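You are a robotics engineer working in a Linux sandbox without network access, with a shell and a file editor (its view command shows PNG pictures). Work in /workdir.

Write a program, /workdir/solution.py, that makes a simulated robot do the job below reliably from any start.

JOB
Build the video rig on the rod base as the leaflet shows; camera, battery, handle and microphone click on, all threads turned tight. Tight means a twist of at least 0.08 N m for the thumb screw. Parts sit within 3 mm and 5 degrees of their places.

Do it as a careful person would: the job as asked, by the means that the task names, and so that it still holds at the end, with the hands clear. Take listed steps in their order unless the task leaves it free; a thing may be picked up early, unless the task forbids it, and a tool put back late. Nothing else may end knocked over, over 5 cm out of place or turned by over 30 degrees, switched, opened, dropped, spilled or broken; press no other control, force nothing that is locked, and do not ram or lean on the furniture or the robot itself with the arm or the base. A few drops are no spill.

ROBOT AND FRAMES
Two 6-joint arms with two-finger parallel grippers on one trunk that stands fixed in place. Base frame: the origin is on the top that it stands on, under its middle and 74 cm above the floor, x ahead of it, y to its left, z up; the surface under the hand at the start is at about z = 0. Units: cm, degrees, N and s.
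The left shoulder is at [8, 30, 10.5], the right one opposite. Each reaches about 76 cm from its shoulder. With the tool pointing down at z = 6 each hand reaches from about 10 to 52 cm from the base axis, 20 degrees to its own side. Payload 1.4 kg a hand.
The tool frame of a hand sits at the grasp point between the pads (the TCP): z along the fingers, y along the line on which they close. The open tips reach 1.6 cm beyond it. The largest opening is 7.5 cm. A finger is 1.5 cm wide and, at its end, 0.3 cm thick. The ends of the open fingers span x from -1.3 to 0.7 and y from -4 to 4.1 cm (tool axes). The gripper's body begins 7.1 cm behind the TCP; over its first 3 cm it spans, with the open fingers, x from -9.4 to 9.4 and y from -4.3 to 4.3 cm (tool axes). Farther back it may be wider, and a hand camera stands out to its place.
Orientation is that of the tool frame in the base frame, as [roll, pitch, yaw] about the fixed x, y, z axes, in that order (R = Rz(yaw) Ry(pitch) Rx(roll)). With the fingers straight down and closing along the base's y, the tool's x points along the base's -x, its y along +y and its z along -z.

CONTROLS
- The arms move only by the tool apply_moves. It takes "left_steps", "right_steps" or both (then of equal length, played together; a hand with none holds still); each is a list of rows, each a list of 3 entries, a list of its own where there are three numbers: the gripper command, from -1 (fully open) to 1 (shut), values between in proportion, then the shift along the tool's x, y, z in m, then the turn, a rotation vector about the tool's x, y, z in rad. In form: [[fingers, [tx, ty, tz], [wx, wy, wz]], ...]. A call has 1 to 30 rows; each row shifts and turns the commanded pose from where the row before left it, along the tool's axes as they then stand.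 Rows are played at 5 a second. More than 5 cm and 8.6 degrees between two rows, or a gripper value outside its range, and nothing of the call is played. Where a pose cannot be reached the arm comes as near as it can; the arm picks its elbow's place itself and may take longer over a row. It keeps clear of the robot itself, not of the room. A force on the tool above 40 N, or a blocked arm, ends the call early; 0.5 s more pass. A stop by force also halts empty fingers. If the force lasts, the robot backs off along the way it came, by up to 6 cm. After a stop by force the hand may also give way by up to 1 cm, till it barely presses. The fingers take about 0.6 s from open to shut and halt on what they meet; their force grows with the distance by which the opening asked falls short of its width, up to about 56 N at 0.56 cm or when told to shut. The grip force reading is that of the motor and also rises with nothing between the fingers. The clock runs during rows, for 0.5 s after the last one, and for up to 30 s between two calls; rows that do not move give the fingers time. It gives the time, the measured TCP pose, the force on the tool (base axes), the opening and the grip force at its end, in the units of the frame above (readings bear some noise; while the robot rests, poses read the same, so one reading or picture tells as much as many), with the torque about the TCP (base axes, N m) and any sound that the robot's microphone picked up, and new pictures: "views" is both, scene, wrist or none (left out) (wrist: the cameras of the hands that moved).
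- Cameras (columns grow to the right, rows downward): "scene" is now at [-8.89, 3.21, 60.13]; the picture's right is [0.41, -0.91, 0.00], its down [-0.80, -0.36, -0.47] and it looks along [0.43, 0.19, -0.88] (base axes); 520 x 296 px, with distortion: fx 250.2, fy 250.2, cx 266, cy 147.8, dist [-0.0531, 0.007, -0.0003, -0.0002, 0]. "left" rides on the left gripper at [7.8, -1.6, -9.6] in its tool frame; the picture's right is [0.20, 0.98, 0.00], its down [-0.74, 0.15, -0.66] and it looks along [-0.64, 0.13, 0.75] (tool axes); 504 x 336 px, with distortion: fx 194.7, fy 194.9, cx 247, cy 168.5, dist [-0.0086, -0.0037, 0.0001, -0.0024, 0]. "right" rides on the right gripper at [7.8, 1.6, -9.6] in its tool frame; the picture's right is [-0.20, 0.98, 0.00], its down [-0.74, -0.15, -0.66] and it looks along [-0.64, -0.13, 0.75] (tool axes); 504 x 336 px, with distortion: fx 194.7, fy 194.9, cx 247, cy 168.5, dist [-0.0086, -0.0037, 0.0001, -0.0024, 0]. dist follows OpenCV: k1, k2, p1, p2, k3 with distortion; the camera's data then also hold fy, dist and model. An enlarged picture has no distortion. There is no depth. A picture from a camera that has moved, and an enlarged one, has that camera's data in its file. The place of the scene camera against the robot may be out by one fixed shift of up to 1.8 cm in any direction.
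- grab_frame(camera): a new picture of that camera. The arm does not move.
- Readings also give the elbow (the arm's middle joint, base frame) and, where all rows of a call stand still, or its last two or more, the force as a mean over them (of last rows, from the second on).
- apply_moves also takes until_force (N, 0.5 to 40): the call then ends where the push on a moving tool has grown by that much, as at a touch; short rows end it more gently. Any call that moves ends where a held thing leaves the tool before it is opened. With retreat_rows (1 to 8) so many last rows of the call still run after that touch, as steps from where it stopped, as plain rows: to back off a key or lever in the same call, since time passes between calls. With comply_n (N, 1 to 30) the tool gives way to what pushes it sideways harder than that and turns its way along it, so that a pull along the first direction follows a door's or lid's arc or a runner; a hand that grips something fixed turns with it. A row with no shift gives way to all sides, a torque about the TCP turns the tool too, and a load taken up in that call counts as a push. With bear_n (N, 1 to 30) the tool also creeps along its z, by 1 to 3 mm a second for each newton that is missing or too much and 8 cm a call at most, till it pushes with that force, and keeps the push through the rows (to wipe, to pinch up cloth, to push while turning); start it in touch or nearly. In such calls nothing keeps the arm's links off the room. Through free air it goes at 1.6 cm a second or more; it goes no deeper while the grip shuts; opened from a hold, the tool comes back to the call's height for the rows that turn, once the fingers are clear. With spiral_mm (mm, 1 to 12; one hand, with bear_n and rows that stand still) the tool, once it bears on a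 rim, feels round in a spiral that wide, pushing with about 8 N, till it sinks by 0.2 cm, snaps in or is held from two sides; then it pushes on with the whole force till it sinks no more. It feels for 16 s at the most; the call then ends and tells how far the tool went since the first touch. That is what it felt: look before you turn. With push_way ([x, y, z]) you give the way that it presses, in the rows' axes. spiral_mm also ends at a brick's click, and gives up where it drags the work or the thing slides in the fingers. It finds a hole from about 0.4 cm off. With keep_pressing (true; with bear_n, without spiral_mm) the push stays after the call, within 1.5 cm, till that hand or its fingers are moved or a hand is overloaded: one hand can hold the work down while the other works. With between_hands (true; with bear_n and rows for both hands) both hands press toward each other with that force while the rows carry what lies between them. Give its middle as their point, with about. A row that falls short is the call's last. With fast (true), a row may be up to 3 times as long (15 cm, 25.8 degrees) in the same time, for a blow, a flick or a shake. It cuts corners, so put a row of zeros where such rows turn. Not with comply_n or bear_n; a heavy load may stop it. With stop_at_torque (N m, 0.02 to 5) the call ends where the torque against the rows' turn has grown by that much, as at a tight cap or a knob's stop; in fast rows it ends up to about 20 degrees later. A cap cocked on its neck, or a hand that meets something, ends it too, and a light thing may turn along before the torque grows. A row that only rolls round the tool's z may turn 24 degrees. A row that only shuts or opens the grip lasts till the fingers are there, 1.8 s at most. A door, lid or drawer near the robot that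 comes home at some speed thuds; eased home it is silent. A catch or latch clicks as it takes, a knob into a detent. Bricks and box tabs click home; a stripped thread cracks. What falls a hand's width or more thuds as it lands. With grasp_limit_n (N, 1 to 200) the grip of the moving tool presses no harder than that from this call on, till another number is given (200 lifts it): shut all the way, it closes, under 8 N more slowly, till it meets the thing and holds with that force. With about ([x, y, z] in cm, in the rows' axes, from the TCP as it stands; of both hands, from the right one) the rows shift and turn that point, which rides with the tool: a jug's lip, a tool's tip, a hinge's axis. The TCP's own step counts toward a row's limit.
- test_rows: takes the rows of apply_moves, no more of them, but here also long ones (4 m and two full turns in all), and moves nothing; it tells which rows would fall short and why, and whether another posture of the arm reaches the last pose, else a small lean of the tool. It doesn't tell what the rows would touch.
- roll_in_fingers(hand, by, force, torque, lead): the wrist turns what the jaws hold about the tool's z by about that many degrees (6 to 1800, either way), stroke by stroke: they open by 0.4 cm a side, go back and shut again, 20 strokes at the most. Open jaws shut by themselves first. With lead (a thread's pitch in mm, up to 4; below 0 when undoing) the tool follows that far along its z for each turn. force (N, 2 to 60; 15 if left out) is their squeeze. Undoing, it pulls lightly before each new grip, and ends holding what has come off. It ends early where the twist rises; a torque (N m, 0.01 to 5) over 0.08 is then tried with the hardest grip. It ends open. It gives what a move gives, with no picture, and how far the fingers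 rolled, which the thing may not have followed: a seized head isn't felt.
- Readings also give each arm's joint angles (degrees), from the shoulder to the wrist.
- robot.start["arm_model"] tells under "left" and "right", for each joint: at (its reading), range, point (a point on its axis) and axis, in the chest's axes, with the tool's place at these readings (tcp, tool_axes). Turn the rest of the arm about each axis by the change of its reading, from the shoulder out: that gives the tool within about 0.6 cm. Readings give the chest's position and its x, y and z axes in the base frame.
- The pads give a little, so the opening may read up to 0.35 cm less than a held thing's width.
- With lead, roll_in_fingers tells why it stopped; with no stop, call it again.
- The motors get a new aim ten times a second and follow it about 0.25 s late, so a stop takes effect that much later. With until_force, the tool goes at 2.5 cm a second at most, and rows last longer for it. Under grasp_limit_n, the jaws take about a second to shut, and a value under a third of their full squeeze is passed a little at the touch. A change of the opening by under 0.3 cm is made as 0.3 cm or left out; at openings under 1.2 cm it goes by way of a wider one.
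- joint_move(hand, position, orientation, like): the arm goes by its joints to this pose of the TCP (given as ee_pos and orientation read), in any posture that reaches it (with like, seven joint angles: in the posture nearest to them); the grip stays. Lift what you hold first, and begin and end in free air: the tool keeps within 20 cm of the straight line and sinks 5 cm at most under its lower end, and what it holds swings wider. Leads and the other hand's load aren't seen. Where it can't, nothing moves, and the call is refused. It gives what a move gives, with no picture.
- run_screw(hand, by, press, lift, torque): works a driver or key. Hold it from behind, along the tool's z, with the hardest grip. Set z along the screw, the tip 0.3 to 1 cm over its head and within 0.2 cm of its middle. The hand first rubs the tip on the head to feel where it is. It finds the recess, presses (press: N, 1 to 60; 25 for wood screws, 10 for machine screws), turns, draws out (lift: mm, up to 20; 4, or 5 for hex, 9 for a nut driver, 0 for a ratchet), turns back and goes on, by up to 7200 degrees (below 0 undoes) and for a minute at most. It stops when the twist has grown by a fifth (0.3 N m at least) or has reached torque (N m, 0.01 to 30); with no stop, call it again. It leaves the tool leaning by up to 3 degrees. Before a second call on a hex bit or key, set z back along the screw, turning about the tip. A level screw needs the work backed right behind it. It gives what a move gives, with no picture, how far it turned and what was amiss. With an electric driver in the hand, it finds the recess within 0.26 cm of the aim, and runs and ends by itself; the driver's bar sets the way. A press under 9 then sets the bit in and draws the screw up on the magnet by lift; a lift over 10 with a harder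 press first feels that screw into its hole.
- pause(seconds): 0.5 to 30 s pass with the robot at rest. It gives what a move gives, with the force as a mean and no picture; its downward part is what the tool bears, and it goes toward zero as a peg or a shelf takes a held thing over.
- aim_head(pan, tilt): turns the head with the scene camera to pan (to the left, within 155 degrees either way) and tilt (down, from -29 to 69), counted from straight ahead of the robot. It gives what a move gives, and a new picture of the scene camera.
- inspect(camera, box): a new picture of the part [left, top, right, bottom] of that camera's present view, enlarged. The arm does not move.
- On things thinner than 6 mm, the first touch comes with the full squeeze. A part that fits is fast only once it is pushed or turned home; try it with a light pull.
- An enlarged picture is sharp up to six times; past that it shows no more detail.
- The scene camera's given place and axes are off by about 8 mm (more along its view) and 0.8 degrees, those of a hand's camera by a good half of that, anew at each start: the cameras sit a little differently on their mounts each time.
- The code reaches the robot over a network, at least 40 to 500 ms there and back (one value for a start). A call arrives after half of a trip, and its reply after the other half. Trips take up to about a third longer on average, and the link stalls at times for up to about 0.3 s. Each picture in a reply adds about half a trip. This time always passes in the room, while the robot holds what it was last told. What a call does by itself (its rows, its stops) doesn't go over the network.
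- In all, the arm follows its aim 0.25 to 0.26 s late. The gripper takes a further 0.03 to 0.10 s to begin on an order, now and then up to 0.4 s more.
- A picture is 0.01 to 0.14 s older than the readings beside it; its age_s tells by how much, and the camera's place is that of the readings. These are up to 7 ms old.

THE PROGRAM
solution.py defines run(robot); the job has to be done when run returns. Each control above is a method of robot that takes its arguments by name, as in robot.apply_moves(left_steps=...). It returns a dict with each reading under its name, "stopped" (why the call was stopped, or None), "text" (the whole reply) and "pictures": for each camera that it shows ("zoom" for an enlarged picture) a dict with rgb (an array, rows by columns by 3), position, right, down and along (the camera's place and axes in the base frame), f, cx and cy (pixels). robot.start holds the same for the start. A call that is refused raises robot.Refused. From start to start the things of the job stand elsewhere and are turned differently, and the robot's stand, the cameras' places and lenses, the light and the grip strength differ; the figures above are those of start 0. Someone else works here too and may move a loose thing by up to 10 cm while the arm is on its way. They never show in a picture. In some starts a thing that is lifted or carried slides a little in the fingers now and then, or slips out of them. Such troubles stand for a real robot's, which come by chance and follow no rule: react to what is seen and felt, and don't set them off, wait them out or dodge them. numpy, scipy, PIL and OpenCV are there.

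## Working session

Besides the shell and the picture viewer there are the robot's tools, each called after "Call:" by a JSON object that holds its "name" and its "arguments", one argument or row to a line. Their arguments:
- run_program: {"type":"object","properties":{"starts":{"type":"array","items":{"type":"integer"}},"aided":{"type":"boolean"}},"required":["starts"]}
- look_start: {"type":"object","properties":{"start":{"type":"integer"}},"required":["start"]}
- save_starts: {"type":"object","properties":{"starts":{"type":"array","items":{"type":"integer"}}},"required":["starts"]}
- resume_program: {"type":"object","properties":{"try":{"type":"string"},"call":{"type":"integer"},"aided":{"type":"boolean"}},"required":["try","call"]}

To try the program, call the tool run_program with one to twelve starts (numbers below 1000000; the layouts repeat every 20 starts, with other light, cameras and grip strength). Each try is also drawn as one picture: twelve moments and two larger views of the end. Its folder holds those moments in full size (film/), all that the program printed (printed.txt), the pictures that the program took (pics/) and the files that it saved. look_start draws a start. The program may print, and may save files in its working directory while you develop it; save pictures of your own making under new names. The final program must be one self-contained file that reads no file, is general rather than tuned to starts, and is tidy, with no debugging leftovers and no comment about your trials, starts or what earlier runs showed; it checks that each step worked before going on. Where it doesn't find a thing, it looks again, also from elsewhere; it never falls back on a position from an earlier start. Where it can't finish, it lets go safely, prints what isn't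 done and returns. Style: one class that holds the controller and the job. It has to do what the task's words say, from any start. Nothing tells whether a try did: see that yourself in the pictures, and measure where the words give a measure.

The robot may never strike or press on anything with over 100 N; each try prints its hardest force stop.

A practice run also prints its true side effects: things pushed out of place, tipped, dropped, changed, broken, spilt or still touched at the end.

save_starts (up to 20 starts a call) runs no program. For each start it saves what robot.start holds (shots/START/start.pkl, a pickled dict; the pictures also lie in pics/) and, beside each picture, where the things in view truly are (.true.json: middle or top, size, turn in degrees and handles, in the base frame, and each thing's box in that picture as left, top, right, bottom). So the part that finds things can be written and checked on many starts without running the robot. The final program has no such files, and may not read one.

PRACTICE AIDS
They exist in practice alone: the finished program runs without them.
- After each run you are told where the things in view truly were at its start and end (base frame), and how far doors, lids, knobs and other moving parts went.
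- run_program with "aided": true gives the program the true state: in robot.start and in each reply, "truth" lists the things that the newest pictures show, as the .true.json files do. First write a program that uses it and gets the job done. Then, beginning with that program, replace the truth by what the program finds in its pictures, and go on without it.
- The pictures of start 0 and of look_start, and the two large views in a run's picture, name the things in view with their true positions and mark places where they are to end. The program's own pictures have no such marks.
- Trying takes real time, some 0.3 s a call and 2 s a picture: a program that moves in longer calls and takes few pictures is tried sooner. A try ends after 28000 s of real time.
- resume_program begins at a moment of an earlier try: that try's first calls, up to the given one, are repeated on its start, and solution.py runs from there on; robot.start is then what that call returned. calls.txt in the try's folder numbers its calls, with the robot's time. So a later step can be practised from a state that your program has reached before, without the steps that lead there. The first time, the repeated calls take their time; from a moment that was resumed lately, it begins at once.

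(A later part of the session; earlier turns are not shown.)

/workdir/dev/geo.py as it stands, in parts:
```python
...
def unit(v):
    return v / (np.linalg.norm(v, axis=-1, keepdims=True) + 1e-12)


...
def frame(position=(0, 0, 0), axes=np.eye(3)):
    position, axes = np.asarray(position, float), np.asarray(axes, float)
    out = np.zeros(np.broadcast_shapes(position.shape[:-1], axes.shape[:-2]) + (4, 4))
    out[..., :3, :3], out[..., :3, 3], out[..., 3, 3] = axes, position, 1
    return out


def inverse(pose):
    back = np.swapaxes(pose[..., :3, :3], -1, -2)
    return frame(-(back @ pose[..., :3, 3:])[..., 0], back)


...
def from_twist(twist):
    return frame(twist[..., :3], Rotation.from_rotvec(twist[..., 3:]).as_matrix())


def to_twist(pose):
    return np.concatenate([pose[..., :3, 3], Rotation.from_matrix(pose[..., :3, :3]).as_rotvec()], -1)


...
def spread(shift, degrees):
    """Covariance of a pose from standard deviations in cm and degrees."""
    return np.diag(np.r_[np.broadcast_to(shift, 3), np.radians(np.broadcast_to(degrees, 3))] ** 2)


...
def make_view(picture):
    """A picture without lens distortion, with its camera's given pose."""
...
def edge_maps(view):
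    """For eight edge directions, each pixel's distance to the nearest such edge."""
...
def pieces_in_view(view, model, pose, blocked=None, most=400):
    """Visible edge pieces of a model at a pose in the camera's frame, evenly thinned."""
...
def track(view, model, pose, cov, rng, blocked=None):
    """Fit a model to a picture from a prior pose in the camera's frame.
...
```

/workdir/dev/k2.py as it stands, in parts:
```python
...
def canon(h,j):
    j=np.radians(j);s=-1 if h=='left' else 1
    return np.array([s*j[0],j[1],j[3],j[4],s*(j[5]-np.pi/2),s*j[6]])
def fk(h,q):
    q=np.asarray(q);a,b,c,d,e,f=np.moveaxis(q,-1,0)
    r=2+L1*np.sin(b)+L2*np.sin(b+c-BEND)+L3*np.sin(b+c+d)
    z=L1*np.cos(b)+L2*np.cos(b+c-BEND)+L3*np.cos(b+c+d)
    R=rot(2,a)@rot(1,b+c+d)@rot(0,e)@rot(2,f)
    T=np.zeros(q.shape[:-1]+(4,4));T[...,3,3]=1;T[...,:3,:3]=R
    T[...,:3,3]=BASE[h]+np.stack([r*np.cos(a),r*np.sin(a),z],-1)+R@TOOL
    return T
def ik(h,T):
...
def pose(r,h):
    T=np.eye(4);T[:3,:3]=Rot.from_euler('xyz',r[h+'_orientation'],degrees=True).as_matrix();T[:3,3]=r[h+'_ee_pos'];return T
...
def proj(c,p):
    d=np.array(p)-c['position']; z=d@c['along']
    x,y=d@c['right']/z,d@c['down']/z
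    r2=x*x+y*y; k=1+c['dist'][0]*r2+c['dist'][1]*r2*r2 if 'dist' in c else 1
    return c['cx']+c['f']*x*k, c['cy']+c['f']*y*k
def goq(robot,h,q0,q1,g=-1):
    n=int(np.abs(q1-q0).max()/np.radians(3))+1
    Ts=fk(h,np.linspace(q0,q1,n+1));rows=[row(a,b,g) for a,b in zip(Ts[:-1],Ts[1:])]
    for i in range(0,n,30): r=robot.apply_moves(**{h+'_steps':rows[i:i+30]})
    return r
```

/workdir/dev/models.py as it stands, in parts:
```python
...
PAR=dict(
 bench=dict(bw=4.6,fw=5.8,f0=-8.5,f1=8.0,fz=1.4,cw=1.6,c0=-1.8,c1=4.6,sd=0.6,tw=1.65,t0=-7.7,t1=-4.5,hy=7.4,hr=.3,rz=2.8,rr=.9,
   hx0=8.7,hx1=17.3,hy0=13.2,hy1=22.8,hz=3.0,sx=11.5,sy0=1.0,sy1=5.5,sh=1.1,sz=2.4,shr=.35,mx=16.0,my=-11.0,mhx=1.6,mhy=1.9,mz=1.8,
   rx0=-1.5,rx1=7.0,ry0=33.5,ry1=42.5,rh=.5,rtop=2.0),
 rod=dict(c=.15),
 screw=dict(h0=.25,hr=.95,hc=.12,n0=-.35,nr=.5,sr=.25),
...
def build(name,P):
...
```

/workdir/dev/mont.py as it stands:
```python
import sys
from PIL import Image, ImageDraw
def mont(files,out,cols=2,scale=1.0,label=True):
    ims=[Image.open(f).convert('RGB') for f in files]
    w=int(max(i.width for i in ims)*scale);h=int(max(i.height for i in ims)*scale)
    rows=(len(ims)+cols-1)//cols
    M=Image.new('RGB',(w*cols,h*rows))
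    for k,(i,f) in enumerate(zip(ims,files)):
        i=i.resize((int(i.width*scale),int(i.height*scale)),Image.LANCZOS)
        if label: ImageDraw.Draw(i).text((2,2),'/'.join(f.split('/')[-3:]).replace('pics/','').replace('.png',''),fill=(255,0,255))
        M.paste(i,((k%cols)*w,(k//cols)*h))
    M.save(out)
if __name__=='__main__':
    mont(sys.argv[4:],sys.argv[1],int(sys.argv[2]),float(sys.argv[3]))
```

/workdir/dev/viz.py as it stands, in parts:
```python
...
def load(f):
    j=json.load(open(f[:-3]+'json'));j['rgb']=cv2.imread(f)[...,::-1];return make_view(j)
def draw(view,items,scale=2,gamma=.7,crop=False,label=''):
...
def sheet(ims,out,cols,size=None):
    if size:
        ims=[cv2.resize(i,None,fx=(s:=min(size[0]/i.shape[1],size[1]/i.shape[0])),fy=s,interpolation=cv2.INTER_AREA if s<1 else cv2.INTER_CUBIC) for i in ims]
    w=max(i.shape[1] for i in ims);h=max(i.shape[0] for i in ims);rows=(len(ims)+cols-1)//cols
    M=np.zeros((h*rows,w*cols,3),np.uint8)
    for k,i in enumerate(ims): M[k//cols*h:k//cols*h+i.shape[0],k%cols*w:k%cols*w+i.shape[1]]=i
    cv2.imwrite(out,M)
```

View /tmp/m.png

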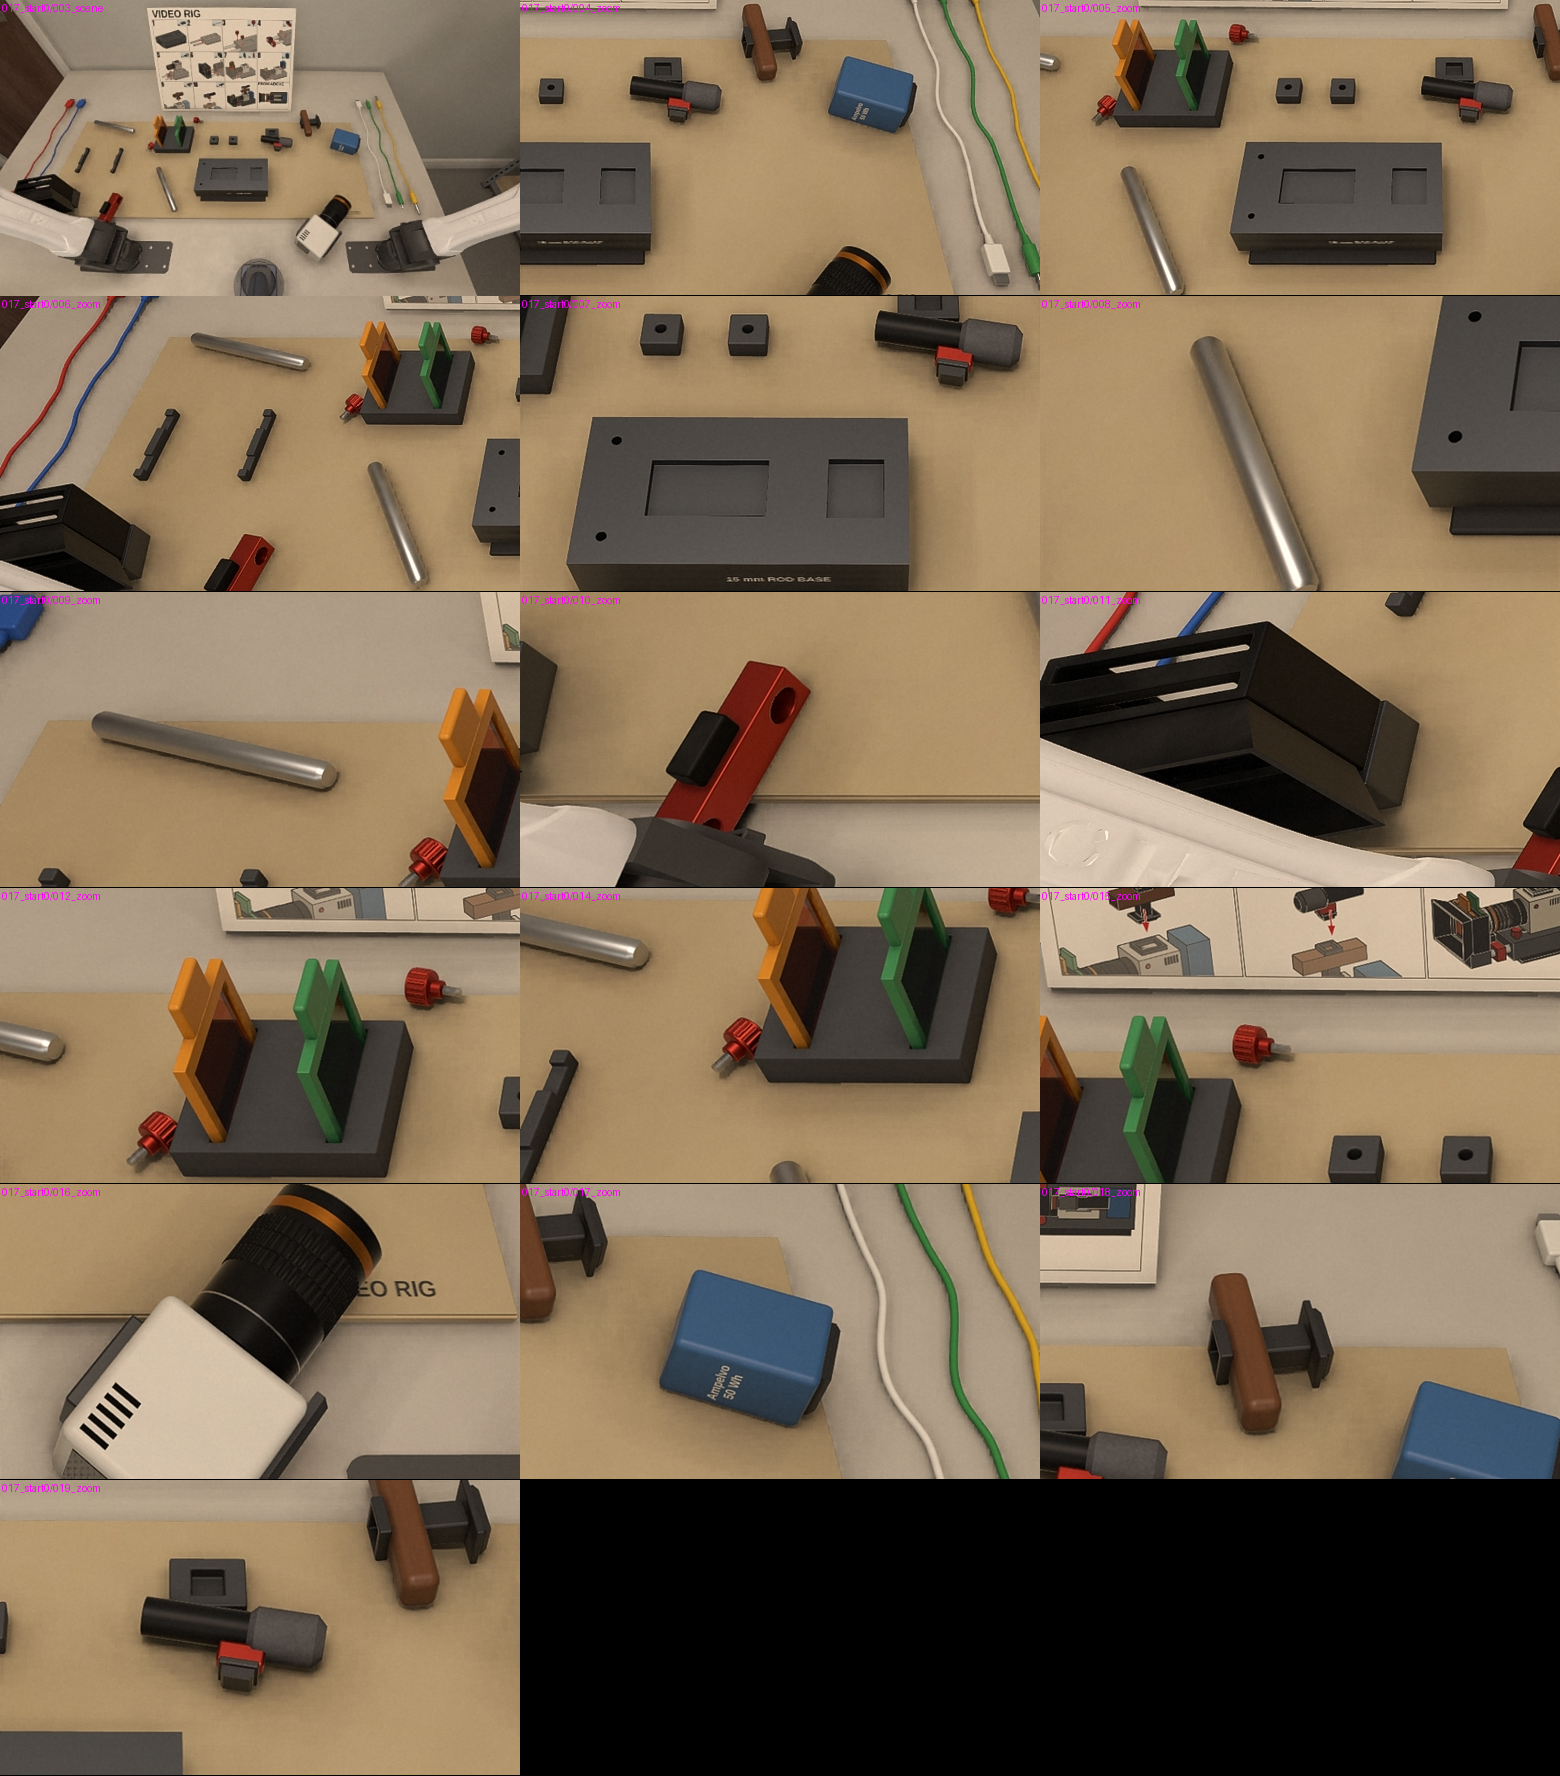

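```bash
cd /workdir; cat > /tmp/t1.py <<'E'
import sys,pickle,time
sys.path.insert(0,'/workdir/dev')
from models import *
from viz import *
D=pickle.load(open('runs/017_start0/log.pkl','rb'))
rng=np.random.default_rng(0)
M=build('bench',PAR['bench'])
B=frame(D['b'])
ims=[]
print({k:v for k,v in D['tiles'][0].items() if k!='rgb'})
print({k:v for k,v in D['full'].items() if k!='rgb'})
for p in [D['full']]+D['tiles']:
    v=make_view(p)
    t=time.time()
    r=track(v,M,inverse(v.given)@B,spread(1.2,1.0),rng)
    print(np.round(r.twist[:3],2),np.round(np.degrees(r.twist[3:]),2),round(r.share,2),r.count,round(time.time()-t,2))
    ims.append(draw(v,[r],1.5))
sheet(ims[1:],'/tmp/m.png',2)
for t in D['truth'][:3]: print(t)
E
python3 /tmp/t1.py
```

```text
{'position': array([-7.150e+00,  1.000e-02,  6.113e+01]), 'right': array([ 0.0013, -1.    ,  0.    ]), 'down': array([-0.819 , -0.001 , -0.5737]), 'along': array([ 5.737e-01,  7.000e-04, -8.190e-01]), 'f': 711.2, 'cx': 125.6, 'cy': 112.0, 'age_s': 0.038}
{'position': array([-7.150e+00,  1.000e-02,  6.113e+01]), 'right': array([ 0.0014, -1.    ,  0.    ]), 'down': array([-0.8191, -0.0011, -0.5737]), 'along': array([ 5.737e-01,  8.000e-04, -8.191e-01]), 'f': 250.2, 'cx': 266.0, 'cy': 147.8, 'fy': 250.2, 'dist': array([-0.0531,  0.007 , -0.0003, -0.0002,  0.    ]), 'model': 'radial', 'age_s': 0.044}
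[-1.55  1.66  1.07] [0.71 0.57 0.19] 0.8 400 0.09
[-1.38  1.68  0.95] [0.97 0.68 0.12] 0.74 357 0.08
[-1.46  1.64  1.04] [ 0.43  0.79 -0.14] 0.76 376 0.08
[-1.93  1.4   1.82] [0.53 1.42 0.06] 0.64 355 0.08
[-1.42  1.53  1.27] [-0.75 -0.47 -0.11] 0.68 400 0.08
{'name': 'rig rod', 'centre': [22.4, 24.1, 1.5], 'size': [14.0, 1.5, 1.5], 'yaw': 30.0, 'tilt': 0, 'foot_top_z': [0.8, 2.3]}
{'name': 'rig rod', 'centre': [43.2, 45.0, 1.5], 'size': [14.0, 1.5, 1.5], 'yaw': 75.0, 'tilt': 0, 'foot_top_z': [0.8, 2.3]}
{'name': 'lens support', 'centre': [15.9, 36.5, 2.8], 'size': [1.8, 8.6, 4.0], 'yaw': -101.0, 'tilt': 0, 'foot_top_z': [0.8, 4.8]}
```

View /tmp/m.png

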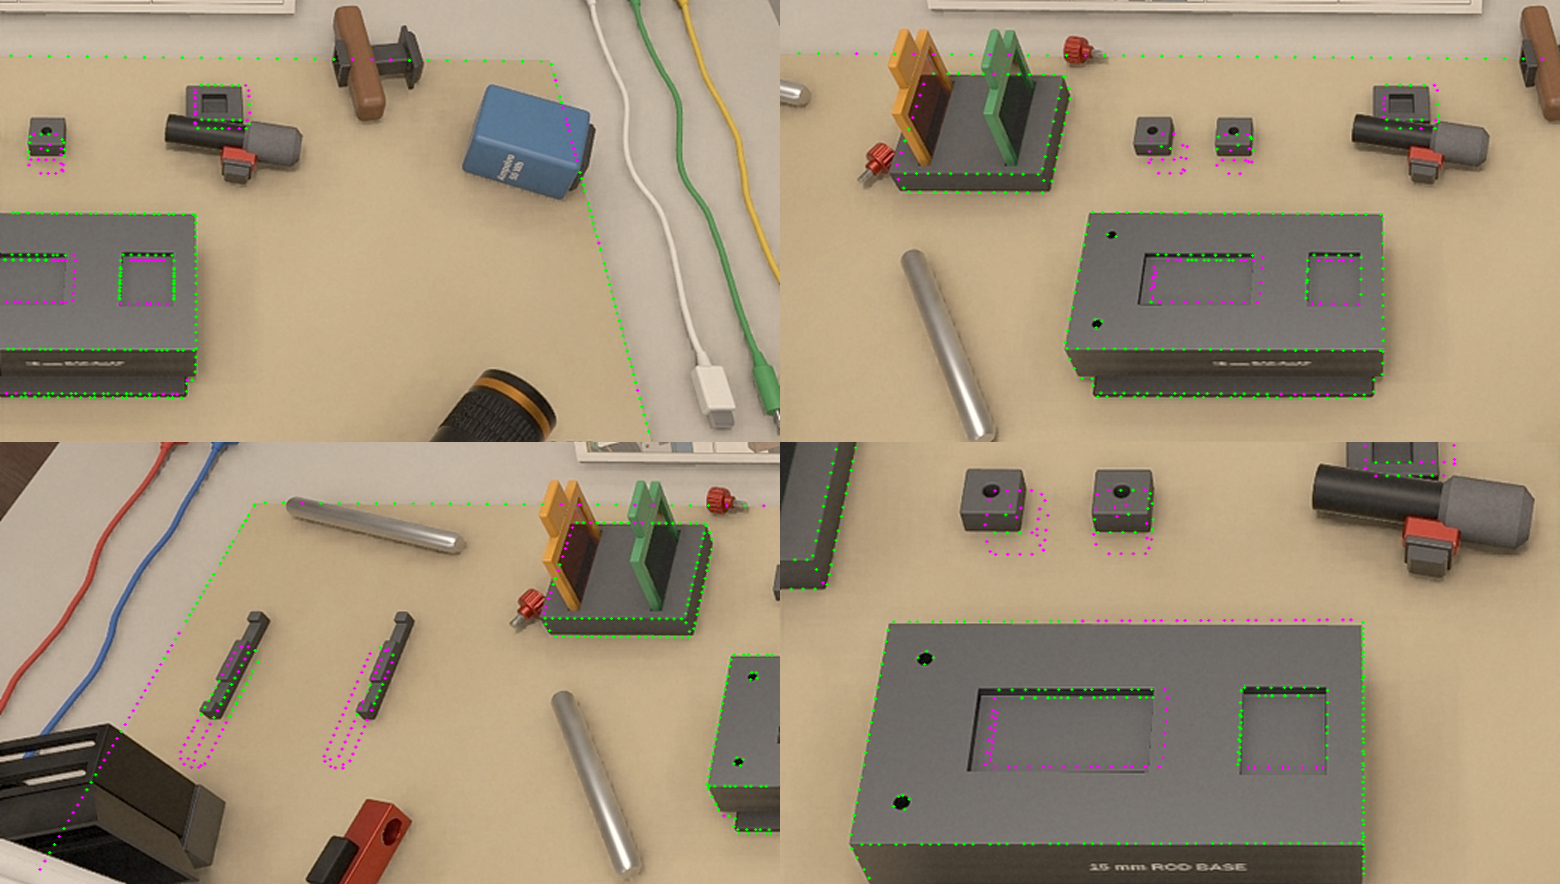

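```bash
cd /workdir; cat > solution.py <<'E'
import numpy as np, json, os, time, sys, pickle
sys.path.insert(0,'/workdir/dev')
from k2 import *
def run(robot):
    r=robot.start
    for h,s in (('left',1),('right',-1)):
        q0=canon(h,r[h+'_joint angles'])
        q1=np.radians([0,-15,95,70,0,0]);q2=q1.copy();q2[0]=s*np.radians(115)
        goq(robot,h,ik(h,pose(r,h)),q1);r=goq(robot,h,q1,q2)
    r=robot.aim_head(pan=0,tilt=55)
    c=r['pictures']['scene']
    T=r['truth']; log=[]
    b=[t for t in T if 'orange' in t['name']][0]['centre'];b=np.array([b[0]-13,b[1]-20.8,0])
    def zoom(p,w):
        u,v=proj(c,p);h=w*296/520
        u=np.clip(u,w,519-w);v=np.clip(v,h,295-h)
        return robot.inspect(camera='scene',box=[int(u-w),int(v-h),int(u+w),int(v+h)])['pictures']['zoom']
    tiles=[zoom(b+[3,y,2],128) for y in (-14,26)]+[zoom(b+[3,0,3],56)]
    for t in T:
        if any(k in t['name'] for k in ('lead','plug','board','green','base','leaf')): continue
        log.append(dict(t=t,zoom=zoom(t['centre'],44 if max(t['size'])<10 else 56)))
    pickle.dump(dict(b=b,full=c,tiles=tiles,log=log,truth=T),open('log.pkl','wb'))
E
python3 -c "
import sys;sys.path.insert(0,'dev')
from k2 import *
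print(fk('left',np.radians([115,-15,95,70,0,0])).round(2))"
```

```text
[[ 0.37 -0.91 -0.21 -5.18]
 [-0.78 -0.42  0.45 53.97]
 [-0.5   0.   -0.87 23.19]
 [ 0.    0.    0.    1.  ]]
```

Call:
{"name": "run_program", "arguments": {
  "starts": [2],
  "aided": true
}}

```text
start 2: the program ran to its end; ended at 29 s after 21 calls; force stops 0; side effects: none; picture: runs/018_start2/film.png
truly, at the start (base frame, cm): rig rod middle [22.6, 32.5, 1.5], turned -17.0 degrees; rig rod middle [44.7, 42.6, 1.5], turned -47.0 degrees; lens support middle [22.4, 22.6, 2.8], turned -24.0 degrees; matte box hood middle [24.3, 51.6, 6.1], turned -47.0 degrees; orange filter slide middle [43.0, 27.8, 5.8], turned -90.0 degrees; green filter slide middle [43.0, 22.2, 5.8], turned -90.0 degrees; thumb screw middle [50.7, 4.2, 1.8], turned -70.0 degrees; thumb screw middle [36.9, 25.9, 1.8], turned -1.0 degrees; box camera middle [22.3, -21.2, 3.6], turned -54.0 degrees; block battery middle [52.1, -15.6, 2.6], turned 0.0 degrees; top handle middle [43.4, -19.0, 2.1], turned -39.0 degrees; rig microphone middle [49.0, -6.0, 2.2], turned 6.0 degrees; white lead middle [42.0, -33.0, 0.3]; green lead middle [42.0, -36.5, 0.3]; yellow lead middle [42.0, -40.0, 0.3]; video rig work board middle [35.5, 13.5, 1.5], turned -90.0 degrees
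truly, at the end (base frame, cm): rig rod middle [22.6, 32.5, 1.5], turned -17.0 degrees; rig rod middle [44.7, 42.6, 1.5], turned -47.0 degrees; lens support middle [22.4, 22.6, 2.8], turned -24.0 degrees; matte box hood middle [24.3, 51.6, 6.1], turned -47.0 degrees; orange filter slide middle [43.0, 27.8, 5.8], turned -90.0 degrees; green filter slide middle [43.0, 22.2, 5.8], turned -90.0 degrees; thumb screw middle [50.7, 4.2, 1.8], turned -70.0 degrees; thumb screw middle [36.9, 25.9, 1.8], turned -1.0 degrees; box camera middle [22.3, -21.2, 3.6], turned -54.0 degrees; block battery middle [52.1, -15.6, 2.6], turned 0.0 degrees; top handle middle [43.4, -19.0, 2.1], turned -39.0 degrees; rig microphone middle [49.0, -6.0, 2.2], turned 6.0 degrees; yellow plug middle [23.9, -40.1, 0.7], turned -90.0 degrees; green plug middle [24.7, -36.4, 0.6], turned -90.0 degrees; white plug middle [25.0, -33.0, 0.6], turned -90.0 degrees
```

```bash
cd /workdir; f=$(ls runs/018_start2/pics/*.png | tail -14 | head -4); echo $f; python3 dev/mont.py /tmp/m.png 2 1.3 $f
```

```text
runs/018_start2/pics/011_zoom.png runs/018_start2/pics/012_zoom.png runs/018_start2/pics/013_zoom.png runs/018_start2/pics/014_zoom.png
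```

View /tmp/m.png

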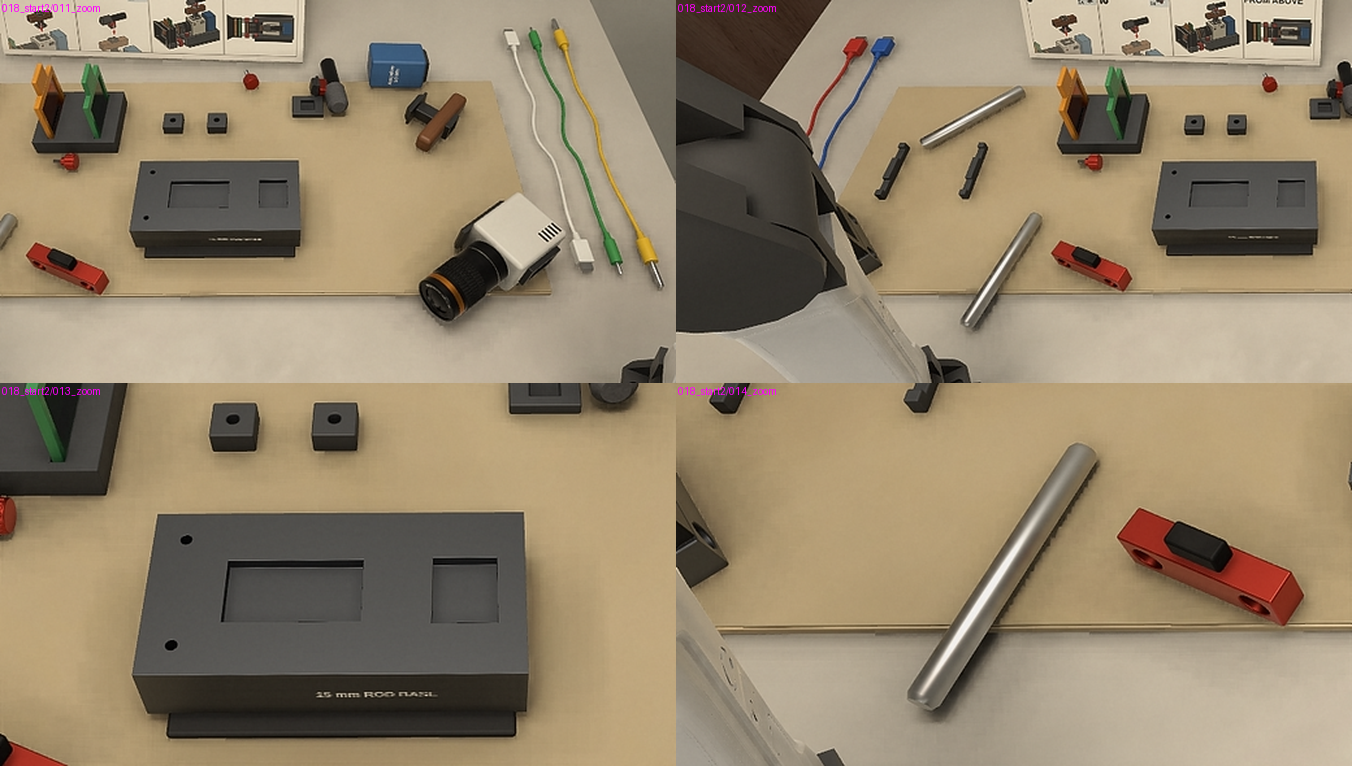

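```bash
cd /workdir; sed -i 's/q1=np.radians(\[0,-15,95,70,0,0\]);q2=q1.copy();q2\[0\]=s\*np.radians(115)/q1=np.radians([0,10,70,65,0,0]);q2=np.radians([s*120,25,65,55,0,0])/' solution.py; grep -n "q1=" solution.py
```

```text
8:        q1=np.radians([0,10,70,65,0,0]);q2=np.radians([s*120,25,65,55,0,0])
```

Call:
{"name": "run_program", "arguments": {
  "starts": [1,3,4,5,6,8,9],
  "aided": true
}}

```text
start 1: the program ran to its end; ended at 26 s after 21 calls; force stops 0; side effects: none; picture: runs/019_start1/film.png
truly, at the start (base frame, cm): rig rod middle [28.8, 34.5, 1.5], turned 21.0 degrees; rig rod middle [48.0, 36.4, 1.5], turned -78.0 degrees; lens support middle [24.9, 24.2, 2.8], turned 157.0 degrees; matte box hood middle [29.3, 51.0, 6.1], turned 143.0 degrees; orange filter slide middle [43.0, 27.8, 5.8], turned -90.0 degrees; green filter slide middle [43.0, 22.2, 5.8], turned -90.0 degrees; thumb screw middle [50.2, -0.8, 1.8], turned -68.0 degrees; thumb screw middle [50.4, 21.0, 1.8], turned -175.0 degrees; box camera middle [22.2, -15.5, 3.6], turned 165.0 degrees; block battery middle [47.5, -20.7, 2.8], turned -71.0 degrees; top handle middle [37.0, -13.0, 3.8], turned -90.0 degrees; rig microphone middle [41.7, 2.2, 2.0], turned 0.0 degrees; white lead middle [42.0, -33.0, 0.3]; green lead middle [42.0, -36.5, 0.3]; yellow lead middle [42.0, -40.0, 0.3]; video rig work board middle [35.5, 13.5, 1.5], turned -90.0 degrees
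truly, at the end (base frame, cm): rig rod middle [28.8, 34.5, 1.5], turned 21.0 degrees; rig rod middle [48.0, 36.4, 1.5], turned -78.0 degrees; lens support middle [24.9, 24.2, 2.8], turned 157.0 degrees; matte box hood middle [29.3, 51.0, 6.1], turned 143.0 degrees; orange filter slide middle [43.0, 27.8, 5.8], turned -90.0 degrees; green filter slide middle [43.0, 22.2, 5.8], turned -90.0 degrees; thumb screw middle [50.2, -0.8, 1.8], turned -68.0 degrees; thumb screw middle [50.4, 21.0, 1.8], turned -175.0 degrees; box camera middle [22.2, -15.5, 3.6], turned 165.0 degrees; block battery middle [47.5, -20.7, 2.8], turned -71.0 degrees; top handle middle [37.0, -13.0, 3.8], turned -90.0 degrees; rig microphone middle [41.7, 2.2, 2.0], turned 0.0 degrees

start 3: the program ran to its end; ended at 33 s after 21 calls; force stops 0; side effects: none; picture: runs/019_start3/film.png
truly, at the start (base frame, cm): rig rod middle [21.8, 20.7, 1.5], turned 101.0 degrees; rig rod middle [47.3, 27.5, 1.5], turned 5.0 degrees; lens support middle [31.9, 8.6, 2.8], turned 10.0 degrees; matte box hood middle [23.4, 38.4, 6.1], turned -102.0 degrees; orange filter slide middle [43.0, 12.8, 5.8], turned -90.0 degrees; green filter slide middle [43.0, 7.2, 5.8], turned -90.0 degrees; thumb screw middle [46.4, 19.4, 1.8], turned -55.0 degrees; thumb screw middle [51.1, -5.5, 1.3], turned -3.0 degrees; box camera middle [21.6, -31.7, 3.6], turned 103.0 degrees; block battery middle [43.8, -32.0, 2.8], turned -136.0 degrees; top handle middle [45.5, -40.9, 2.1], turned -160.0 degrees; rig microphone middle [41.9, -18.4, 2.2], turned 28.0 degrees; blue lead middle [42.0, 46.0, 0.3]; white lead middle [42.0, -48.0, 0.3]; red lead middle [42.0, 50.0, 0.3]; green lead middle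 [42.0, -51.5, 0.3]
truly, at the end (base frame, cm): rig rod middle [21.8, 20.7, 1.5], turned 101.0 degrees; rig rod middle [47.3, 27.5, 1.5], turned 5.0 degrees; lens support middle [31.9, 8.6, 2.8], turned 10.0 degrees; matte box hood middle [23.4, 38.4, 6.1], turned -102.0 degrees; orange filter slide middle [43.0, 12.8, 5.8], turned -90.0 degrees; green filter slide middle [43.0, 7.2, 5.8], turned -90.0 degrees; thumb screw middle [46.4, 19.4, 1.8], turned -55.0 degrees; thumb screw middle [51.1, -5.5, 1.3], turned -3.0 degrees; box camera middle [21.6, -31.7, 3.6], turned 103.0 degrees; block battery middle [43.8, -32.0, 2.8], turned -136.0 degrees; top handle middle [45.5, -40.9, 2.1], turned -160.0 degrees; rig microphone middle [41.9, -18.4, 2.2], turned 28.0 degrees

start 4: the program ran to its end; ended at 25 s after 21 calls; force stops 0; side effects: none; picture: runs/019_start4/film.png
truly, at the start (base frame, cm): rig rod middle [30.8, 23.0, 1.5], turned -28.0 degrees; rig rod middle [45.2, 46.9, 1.5], turned -52.0 degrees; lens support middle [32.6, 50.3, 2.8], turned -83.0 degrees; matte box hood middle [29.8, 38.0, 6.1], turned 159.0 degrees; orange filter slide middle [43.0, 22.8, 5.8], turned -90.0 degrees; green filter slide middle [43.0, 17.2, 5.8], turned -90.0 degrees; thumb screw middle [41.5, -3.2, 1.8], turned -156.0 degrees; thumb screw middle [45.6, 27.6, 1.8], turned -127.0 degrees; box camera middle [22.2, -22.0, 3.6], turned 15.0 degrees; block battery middle [46.1, -29.0, 2.8], turned 169.0 degrees; top handle middle [46.7, -13.8, 2.1], turned 172.0 degrees; rig microphone middle [48.2, 4.2, 2.0], turned -97.0 degrees; white lead middle [42.0, -38.0, 0.3]; green lead middle [42.0, -41.5, 0.3]; yellow lead middle [42.0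, -45.0, 0.3]; white plug middle [25.0, -38.0, 0.6], turned -90.0 degrees
truly, at the end (base frame, cm): rig rod middle [30.8, 23.0, 1.5], turned -28.0 degrees; rig rod middle [45.2, 46.9, 1.5], turned -52.0 degrees; lens support middle [32.6, 50.3, 2.8], turned -83.0 degrees; matte box hood middle [29.8, 38.0, 6.1], turned 159.0 degrees; orange filter slide middle [43.0, 22.8, 5.8], turned -90.0 degrees; green filter slide middle [43.0, 17.2, 5.8], turned -90.0 degrees; thumb screw middle [41.5, -3.2, 1.8], turned -156.0 degrees; thumb screw middle [45.6, 27.6, 1.8], turned -127.0 degrees; box camera middle [22.2, -22.0, 3.6], turned 15.0 degrees; block battery middle [46.1, -29.0, 2.8], turned 169.0 degrees; top handle middle [46.7, -13.8, 2.1], turned 172.0 degrees; rig microphone middle [48.2, 4.2, 2.0], turned -97.0 degrees

start 5: the program ran to its end; ended at 33 s after 21 calls; force stops 0; side effects: none; picture: runs/019_start5/film.png
truly, at the start (base frame, cm): rig rod middle [22.6, 33.3, 1.5], turned -141.0 degrees; rig rod middle [46.4, 55.6, 1.5], turned -164.0 degrees; lens support middle [24.4, 23.4, 2.8], turned 89.0 degrees; matte box hood middle [22.9, 54.4, 6.1], turned 61.0 degrees; orange filter slide middle [43.0, 32.8, 5.8], turned -90.0 degrees; green filter slide middle [43.0, 27.2, 5.8], turned -90.0 degrees; thumb screw middle [48.0, 20.9, 1.8], turned -170.0 degrees; thumb screw middle [39.3, 8.7, 1.8], turned -90.0 degrees; box camera middle [12.7, -12.1, 2.8], turned 71.0 degrees; block battery middle [43.5, -16.0, 2.8], turned 179.0 degrees; top handle middle [37.0, -8.0, 3.8], turned -90.0 degrees; rig microphone middle [40.0, 15.9, 2.0], turned -108.0 degrees; white lead middle [42.0, -28.0, 0.3]; green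 lead middle [42.0, -31.5, 0.3]; yellow lead middle [42.0, -35.0, 0.3]; video rig work board middle [35.5, 18.5, 1.5], turned -90.0 degrees
truly, at the end (base frame, cm): rig rod middle [22.6, 33.3, 1.5], turned -141.0 degrees; rig rod middle [46.4, 55.6, 1.5], turned -164.0 degrees; lens support middle [24.4, 23.4, 2.8], turned 89.0 degrees; matte box hood middle [22.9, 54.4, 6.1], turned 61.0 degrees; orange filter slide middle [43.0, 32.8, 5.8], turned -90.0 degrees; green filter slide middle [43.0, 27.2, 5.8], turned -90.0 degrees; thumb screw middle [48.0, 20.9, 1.8], turned -170.0 degrees; thumb screw middle [39.3, 8.7, 1.8], turned -90.0 degrees; box camera middle [12.7, -12.1, 2.8], turned 71.0 degrees; block battery middle [43.5, -16.0, 2.8], turned 179.0 degrees; top handle middle [37.0, -8.0, 3.8], turned -90.0 degrees; rig microphone middle [40.0, 15.9, 2.0], turned -108.0 degrees; red plug middle [25.0, 70.0, 0.6], turned -90.0 degrees

start 6: the program ran to its end; ended at 24 s after 21 calls; force stops 0; side effects: none; picture: runs/019_start6/film.png
truly, at the start (base frame, cm): rig rod middle [23.3, 22.7, 1.5], turned 120.0 degrees; rig rod middle [47.6, 29.7, 1.5], turned -21.0 degrees; lens support middle [23.4, 9.5, 2.8], turned 28.0 degrees; matte box hood middle [22.0, 37.2, 6.1], turned -47.0 degrees; orange filter slide middle [43.0, 12.8, 5.8], turned -90.0 degrees; green filter slide middle [43.0, 7.2, 5.8], turned -90.0 degrees; thumb screw middle [40.0, 3.0, 1.8], turned -103.0 degrees; thumb screw middle [48.2, -22.5, 1.8], turned -135.0 degrees; box camera middle [22.3, -32.9, 3.6], turned -22.0 degrees; block battery middle [46.1, -32.4, 2.8], turned 167.0 degrees; top handle middle [37.2, -26.9, 2.1], turned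 -119.0 degrees; rig microphone middle [43.4, -15.0, 2.0], turned 14.0 degrees; blue lead middle [42.0, 46.0, 0.3]; white lead middle [42.0, -48.0, 0.3]; red lead middle [42.0, 50.0, 0.3]; blue plug middle [25.0, 46.0, 0.6], turned -90.0 degrees
truly, at the end (base frame, cm): rig rod middle [23.3, 22.7, 1.5], turned 120.0 degrees; rig rod middle [47.6, 29.7, 1.5], turned -21.0 degrees; lens support middle [23.4, 9.5, 2.8], turned 28.0 degrees; matte box hood middle [22.0, 37.2, 6.1], turned -47.0 degrees; orange filter slide middle [43.0, 12.8, 5.8], turned -90.0 degrees; green filter slide middle [43.0, 7.2, 5.8], turned -90.0 degrees; thumb screw middle [40.0, 3.0, 1.8], turned -103.0 degrees; thumb screw middle [48.2, -22.5, 1.8], turned -135.0 degrees; box camera middle [22.3, -32.9, 3.6], turned -22.0 degrees; block battery middle [46.1, -32.4, 2.8], turned 167.0 degrees; top handle middle [37.2, -26.9, 2.1], turned -119.0 degrees; rig microphone middle [43.4, -15.0, 2.0], turned 14.0 degrees

start 8: the program ran to its end; ended at 30 s after 21 calls; force stops 0; side effects: none; picture: runs/019_start8/film.png
truly, at the start (base frame, cm): rig rod middle [22.1, 21.1, 1.5], turned 149.0 degrees; rig rod middle [44.3, 24.1, 1.5], turned 85.0 degrees; lens support middle [29.7, 9.9, 2.8], turned 105.0 degrees; matte box hood middle [22.4, 35.3, 6.1], turned 68.0 degrees; orange filter slide middle [43.0, 12.8, 5.8], turned -90.0 degrees; green filter slide middle [43.0, 7.2, 5.8], turned -90.0 degrees; thumb screw middle [38.7, -20.9, 1.8], turned -167.0 degrees; thumb screw middle [37.7, 2.1, 1.8], turned -153.0 degrees; box camera middle [22.8, -30.1, 3.6], turned -177.0 degrees; block battery middle [52.2, -26.8, 2.6], turned 0.0 degrees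; top handle middle [37.0, -28.0, 3.8], turned -90.0 degrees; rig microphone middle [43.9, -10.4, 2.1], turned 1.0 degrees; blue lead middle [42.0, 46.0, 0.3]; white lead middle [42.0, -48.0, 0.3]; red lead middle [42.0, 50.0, 0.3]; blue plug middle [25.0, 46.0, 0.6], turned -90.0 degrees
truly, at the end (base frame, cm): rig rod middle [22.1, 21.1, 1.5], turned 149.0 degrees; rig rod middle [44.3, 24.1, 1.5], turned 85.0 degrees; lens support middle [29.7, 9.9, 2.8], turned 105.0 degrees; matte box hood middle [22.4, 35.3, 6.1], turned 68.0 degrees; orange filter slide middle [43.0, 12.8, 5.8], turned -90.0 degrees; green filter slide middle [43.0, 7.2, 5.8], turned -90.0 degrees; thumb screw middle [38.7, -20.9, 1.8], turned -167.0 degrees; thumb screw middle [37.7, 2.1, 1.8], turned -153.0 degrees; box camera middle [22.8, -30.1, 3.6], turned -177.0 degrees; block battery middle [52.2, -26.8, 2.6], turned 0.0 degrees; top handle middle [37.0, -28.0, 3.8], turned -90.0 degrees; rig microphone middle [43.9, -10.4, 2.1], turned 1.0 degrees

start 9: the program ran to its end; ended at 32 s after 21 calls; force stops 0; side effects: none; picture: runs/019_start9/film.png
truly, at the start (base frame, cm): rig rod middle [26.7, 8.8, 1.5], turned -118.0 degrees; rig rod middle [47.9, 28.4, 1.5], turned -163.0 degrees; lens support middle [35.4, 29.0, 2.8], turned -128.0 degrees; matte box hood middle [22.9, 32.6, 6.1], turned 61.0 degrees; orange filter slide middle [43.0, 12.8, 5.8], turned -90.0 degrees; green filter slide middle [43.0, 7.2, 5.8], turned -90.0 degrees; thumb screw middle [49.8, -4.6, 1.8], turned 161.0 degrees; thumb screw middle [37.8, 18.3, 1.8], turned -76.0 degrees; box camera middle [20.6, -28.3, 3.6], turned -116.0 degrees; block battery middle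 [52.3, -27.4, 2.6], turned 0.0 degrees; top handle middle [38.1, -31.4, 2.1], turned -170.0 degrees; rig microphone middle [46.0, -19.1, 3.3], turned -90.0 degrees; blue lead middle [42.0, 46.0, 0.3]; white lead middle [42.0, -48.0, 0.3]; red lead middle [42.0, 50.0, 0.3]; blue plug middle [25.0, 46.0, 0.6], turned -90.0 degrees
truly, at the end (base frame, cm): rig rod middle [26.7, 8.8, 1.5], turned -118.0 degrees; rig rod middle [47.9, 28.4, 1.5], turned -163.0 degrees; lens support middle [35.4, 29.0, 2.8], turned -128.0 degrees; matte box hood middle [22.9, 32.6, 6.1], turned 61.0 degrees; orange filter slide middle [43.0, 12.8, 5.8], turned -90.0 degrees; green filter slide middle [43.0, 7.2, 5.8], turned -90.0 degrees; thumb screw middle [49.8, -4.6, 1.8], turned 161.0 degrees; thumb screw middle [37.8, 18.3, 1.8], turned -76.0 degrees; box camera middle [20.6, -28.3, 3.6], turned -116.0 degrees; block battery middle [52.3, -27.4, 2.6], turned 0.0 degrees; top handle middle [38.1, -31.4, 2.1], turned -170.0 degrees; rig microphone middle [46.0, -19.1, 3.3], turned -90.0 degrees
```

```bash
cd /workdir; cat > dev/fit.py <<'E'
import sys,pickle,glob,time
sys.path.insert(0,'/workdir/dev')
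from models import *
from viz import *
from scipy.spatial import cKDTree
rng=np.random.default_rng(0)
def fit(name,P,obs,free,iters=4,prior=spread(.3,1.5),psd=.15,verbose=True):
    """obs: list of [view,pose,blocked,group]; poses of a group share one twist (model frame)"""
    P=dict(P)
    for it in range(iters):
        M=build(name,P);Ms=[]
        for k in free:
            m=build(name,{**P,k:P[k]+.01});Ms.append((m,cKDTree(np.c_[m.at,np.abs(m.along)])))
        n=len(free);H=np.eye(n)/psd**2;g=np.zeros(n);groups={};res=[]
        for o in obs:
            r=track(o[0],M,o[1],prior,rng,o[2]);res.append(r)
            if r is None: continue
            o[1]=r.pose
            pc=r.pieces;i=cKDTree(np.c_[M.at,np.abs(M.along)]).query(np.c_[pc.at,np.abs(pc.along)])[1]
            J=np.zeros((len(i),n))
            for k,(m,t) in enumerate(Ms):
                j=t.query(np.c_[M.at[i],np.abs(M.along[i])])[1]
                d=m.at[j]-M.at[i];d-=M.along[i]*np.sum(d*M.along[i],1)[:,None]
                d+=(m.rounding[j]-M.rounding[i])[:,None]*np.where(pc.rim[:,None],pc.side,unit(M.left[i]+M.right[i]))
                d[np.linalg.norm(d,axis=1)>.05]=0
                J[:,k]=np.sum(r.rates[:,:3]*d,1)/.01
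            groups.setdefault(o[3] if o[3] is not None else id(o),[]).append((r,J))
        for G in groups.values():
            r0=G[0][0];A=np.linalg.inv(spread(2,5));B=np.zeros((6,n));a=np.zeros(6)
            for r,J in G:
                w=r.found/r.noise;e=r.error+r.rates@to_twist(inverse(r0.pose)@r.pose)
                A=A+r.rates.T*w@r.rates;B+=r.rates.T*w@J;a+=r.rates.T*w@e;H+=J.T*w@J;g+=J.T*w@e
            H-=B.T@np.linalg.solve(A,B);g-=B.T@np.linalg.solve(A,a)
        d=np.linalg.solve(H,g);sd=np.sqrt(np.diag(np.linalg.inv(H)))
        for k,x in zip(free,d): P[k]=round(float(P[k]+x),3)
    if verbose: print(name,' '.join(f'{k}={P[k]:.2f}'+(f'(±{s:.2f})' if s>.015 else '') for k,s in zip(free,sd)),'| share',np.round([r.share for r in res if r],2).mean().round(2))
    return P,res
def coarse(name,P,obs,keys,rngs,step=.15):
    P=dict(P)
    def score(P):
        M=build(name,P);s=0;n=0
        for o in obs:
            pc=pieces_in_view(o[0],M,o[1],o[2],3000)
            if not len(pc.at): continue
            kind=np.round(np.arctan2(pc.normal[:,1],pc.normal[:,0])*8/np.pi).astype(int)%8
            c,r=(pc.pixel+.5).astype(int).T
            s+=np.sum(1/(1+(edge_maps(o[0])[kind,r,c]/2)**2));n+=len(c)
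        return s/n
    for ks in keys:
        ds=np.arange(-rngs,rngs+.01,step);sc=[score({**P,**{k:P[k]+d for k in ks}}) for d in ds]
        d=ds[np.argmax(sc)]
        for k in ks: P[k]=round(float(P[k]+d),2)
        print(ks,[P[k] for k in ks])
    return P
def scene_data():
    out=[]
    for f in sorted(glob.glob('/workdir/runs/01[789]_start*/log.pkl')):
        D=pickle.load(open(f,'rb'));D['id']=f.split('/')[-2];out.append(D)
    return out
def joint(views,M,pose,cov):
    for k in range(2):
        A=np.linalg.inv(cov);a=np.zeros(6);c=cov if k==0 else spread(.1,.1)
        for v in views:
            r=track(v,M,pose,c,rng)
            if r is None: continue
            A=A+r.info;a+=r.info@r.twist+r.pull
        pose=pose@from_twist(np.linalg.solve(A,a))
    return pose
E
cat > /tmp/t2.py <<'E'
from fit import *
P=dict(PAR['bench'],sx=13,sy0=1.5,sy1=6,rx0=2.3,rx1=10.8,c0=-1.2,c1=5.2,my=-10.8)
M=build('bench',P);obs=[]
for D in scene_data()[:6]:
    vs=[make_view(p) for p in D['tiles']];f=make_view(D['full'])
    r=track(f,M,inverse(f.given)@frame(D['b']),spread(1.2,1.0),rng)
    pose=joint(vs,M,r.pose,spread(.5,.5))
    obs+=[[v,pose,None,D['id']] for v in vs]
P=coarse('bench',P,obs[:7],[['sx'],['sy0'],['sy1'],['rx0'],['rx1'],['ry0'],['ry1'],['c0'],['c1'],['mx'],['my']],1.05)
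P,res=fit('bench',P,obs,[k for k in P if k not in('rz','rr')],4,spread(.1,.2))
sheet([draw(o[0],[r],1.5) for o,r in list(zip(obs,res))[:4]],'/tmp/m.png',2)
pickle.dump(P,open('/tmp/benchP.pkl','wb'))
E
cd dev; time PYTHONPATH=. python3 /tmp/t2.py
```

```text
Traceback (most recent call last):
  File "/tmp/t2.py", line 1, in <module>
    from fit import *
  File "/workdir/dev/fit.py", line 3, in <module>
    from models import *
  File "/workdir/dev/models.py", line 1, in <module>
    from geo import *
  File "/workdir/dev/geo.py", line 4, in <module>
    import cv2
ModuleNotFoundError: No module named 'cv2'

real	0m0.055s
user	0m0.041s
sys	0m0.012s
```

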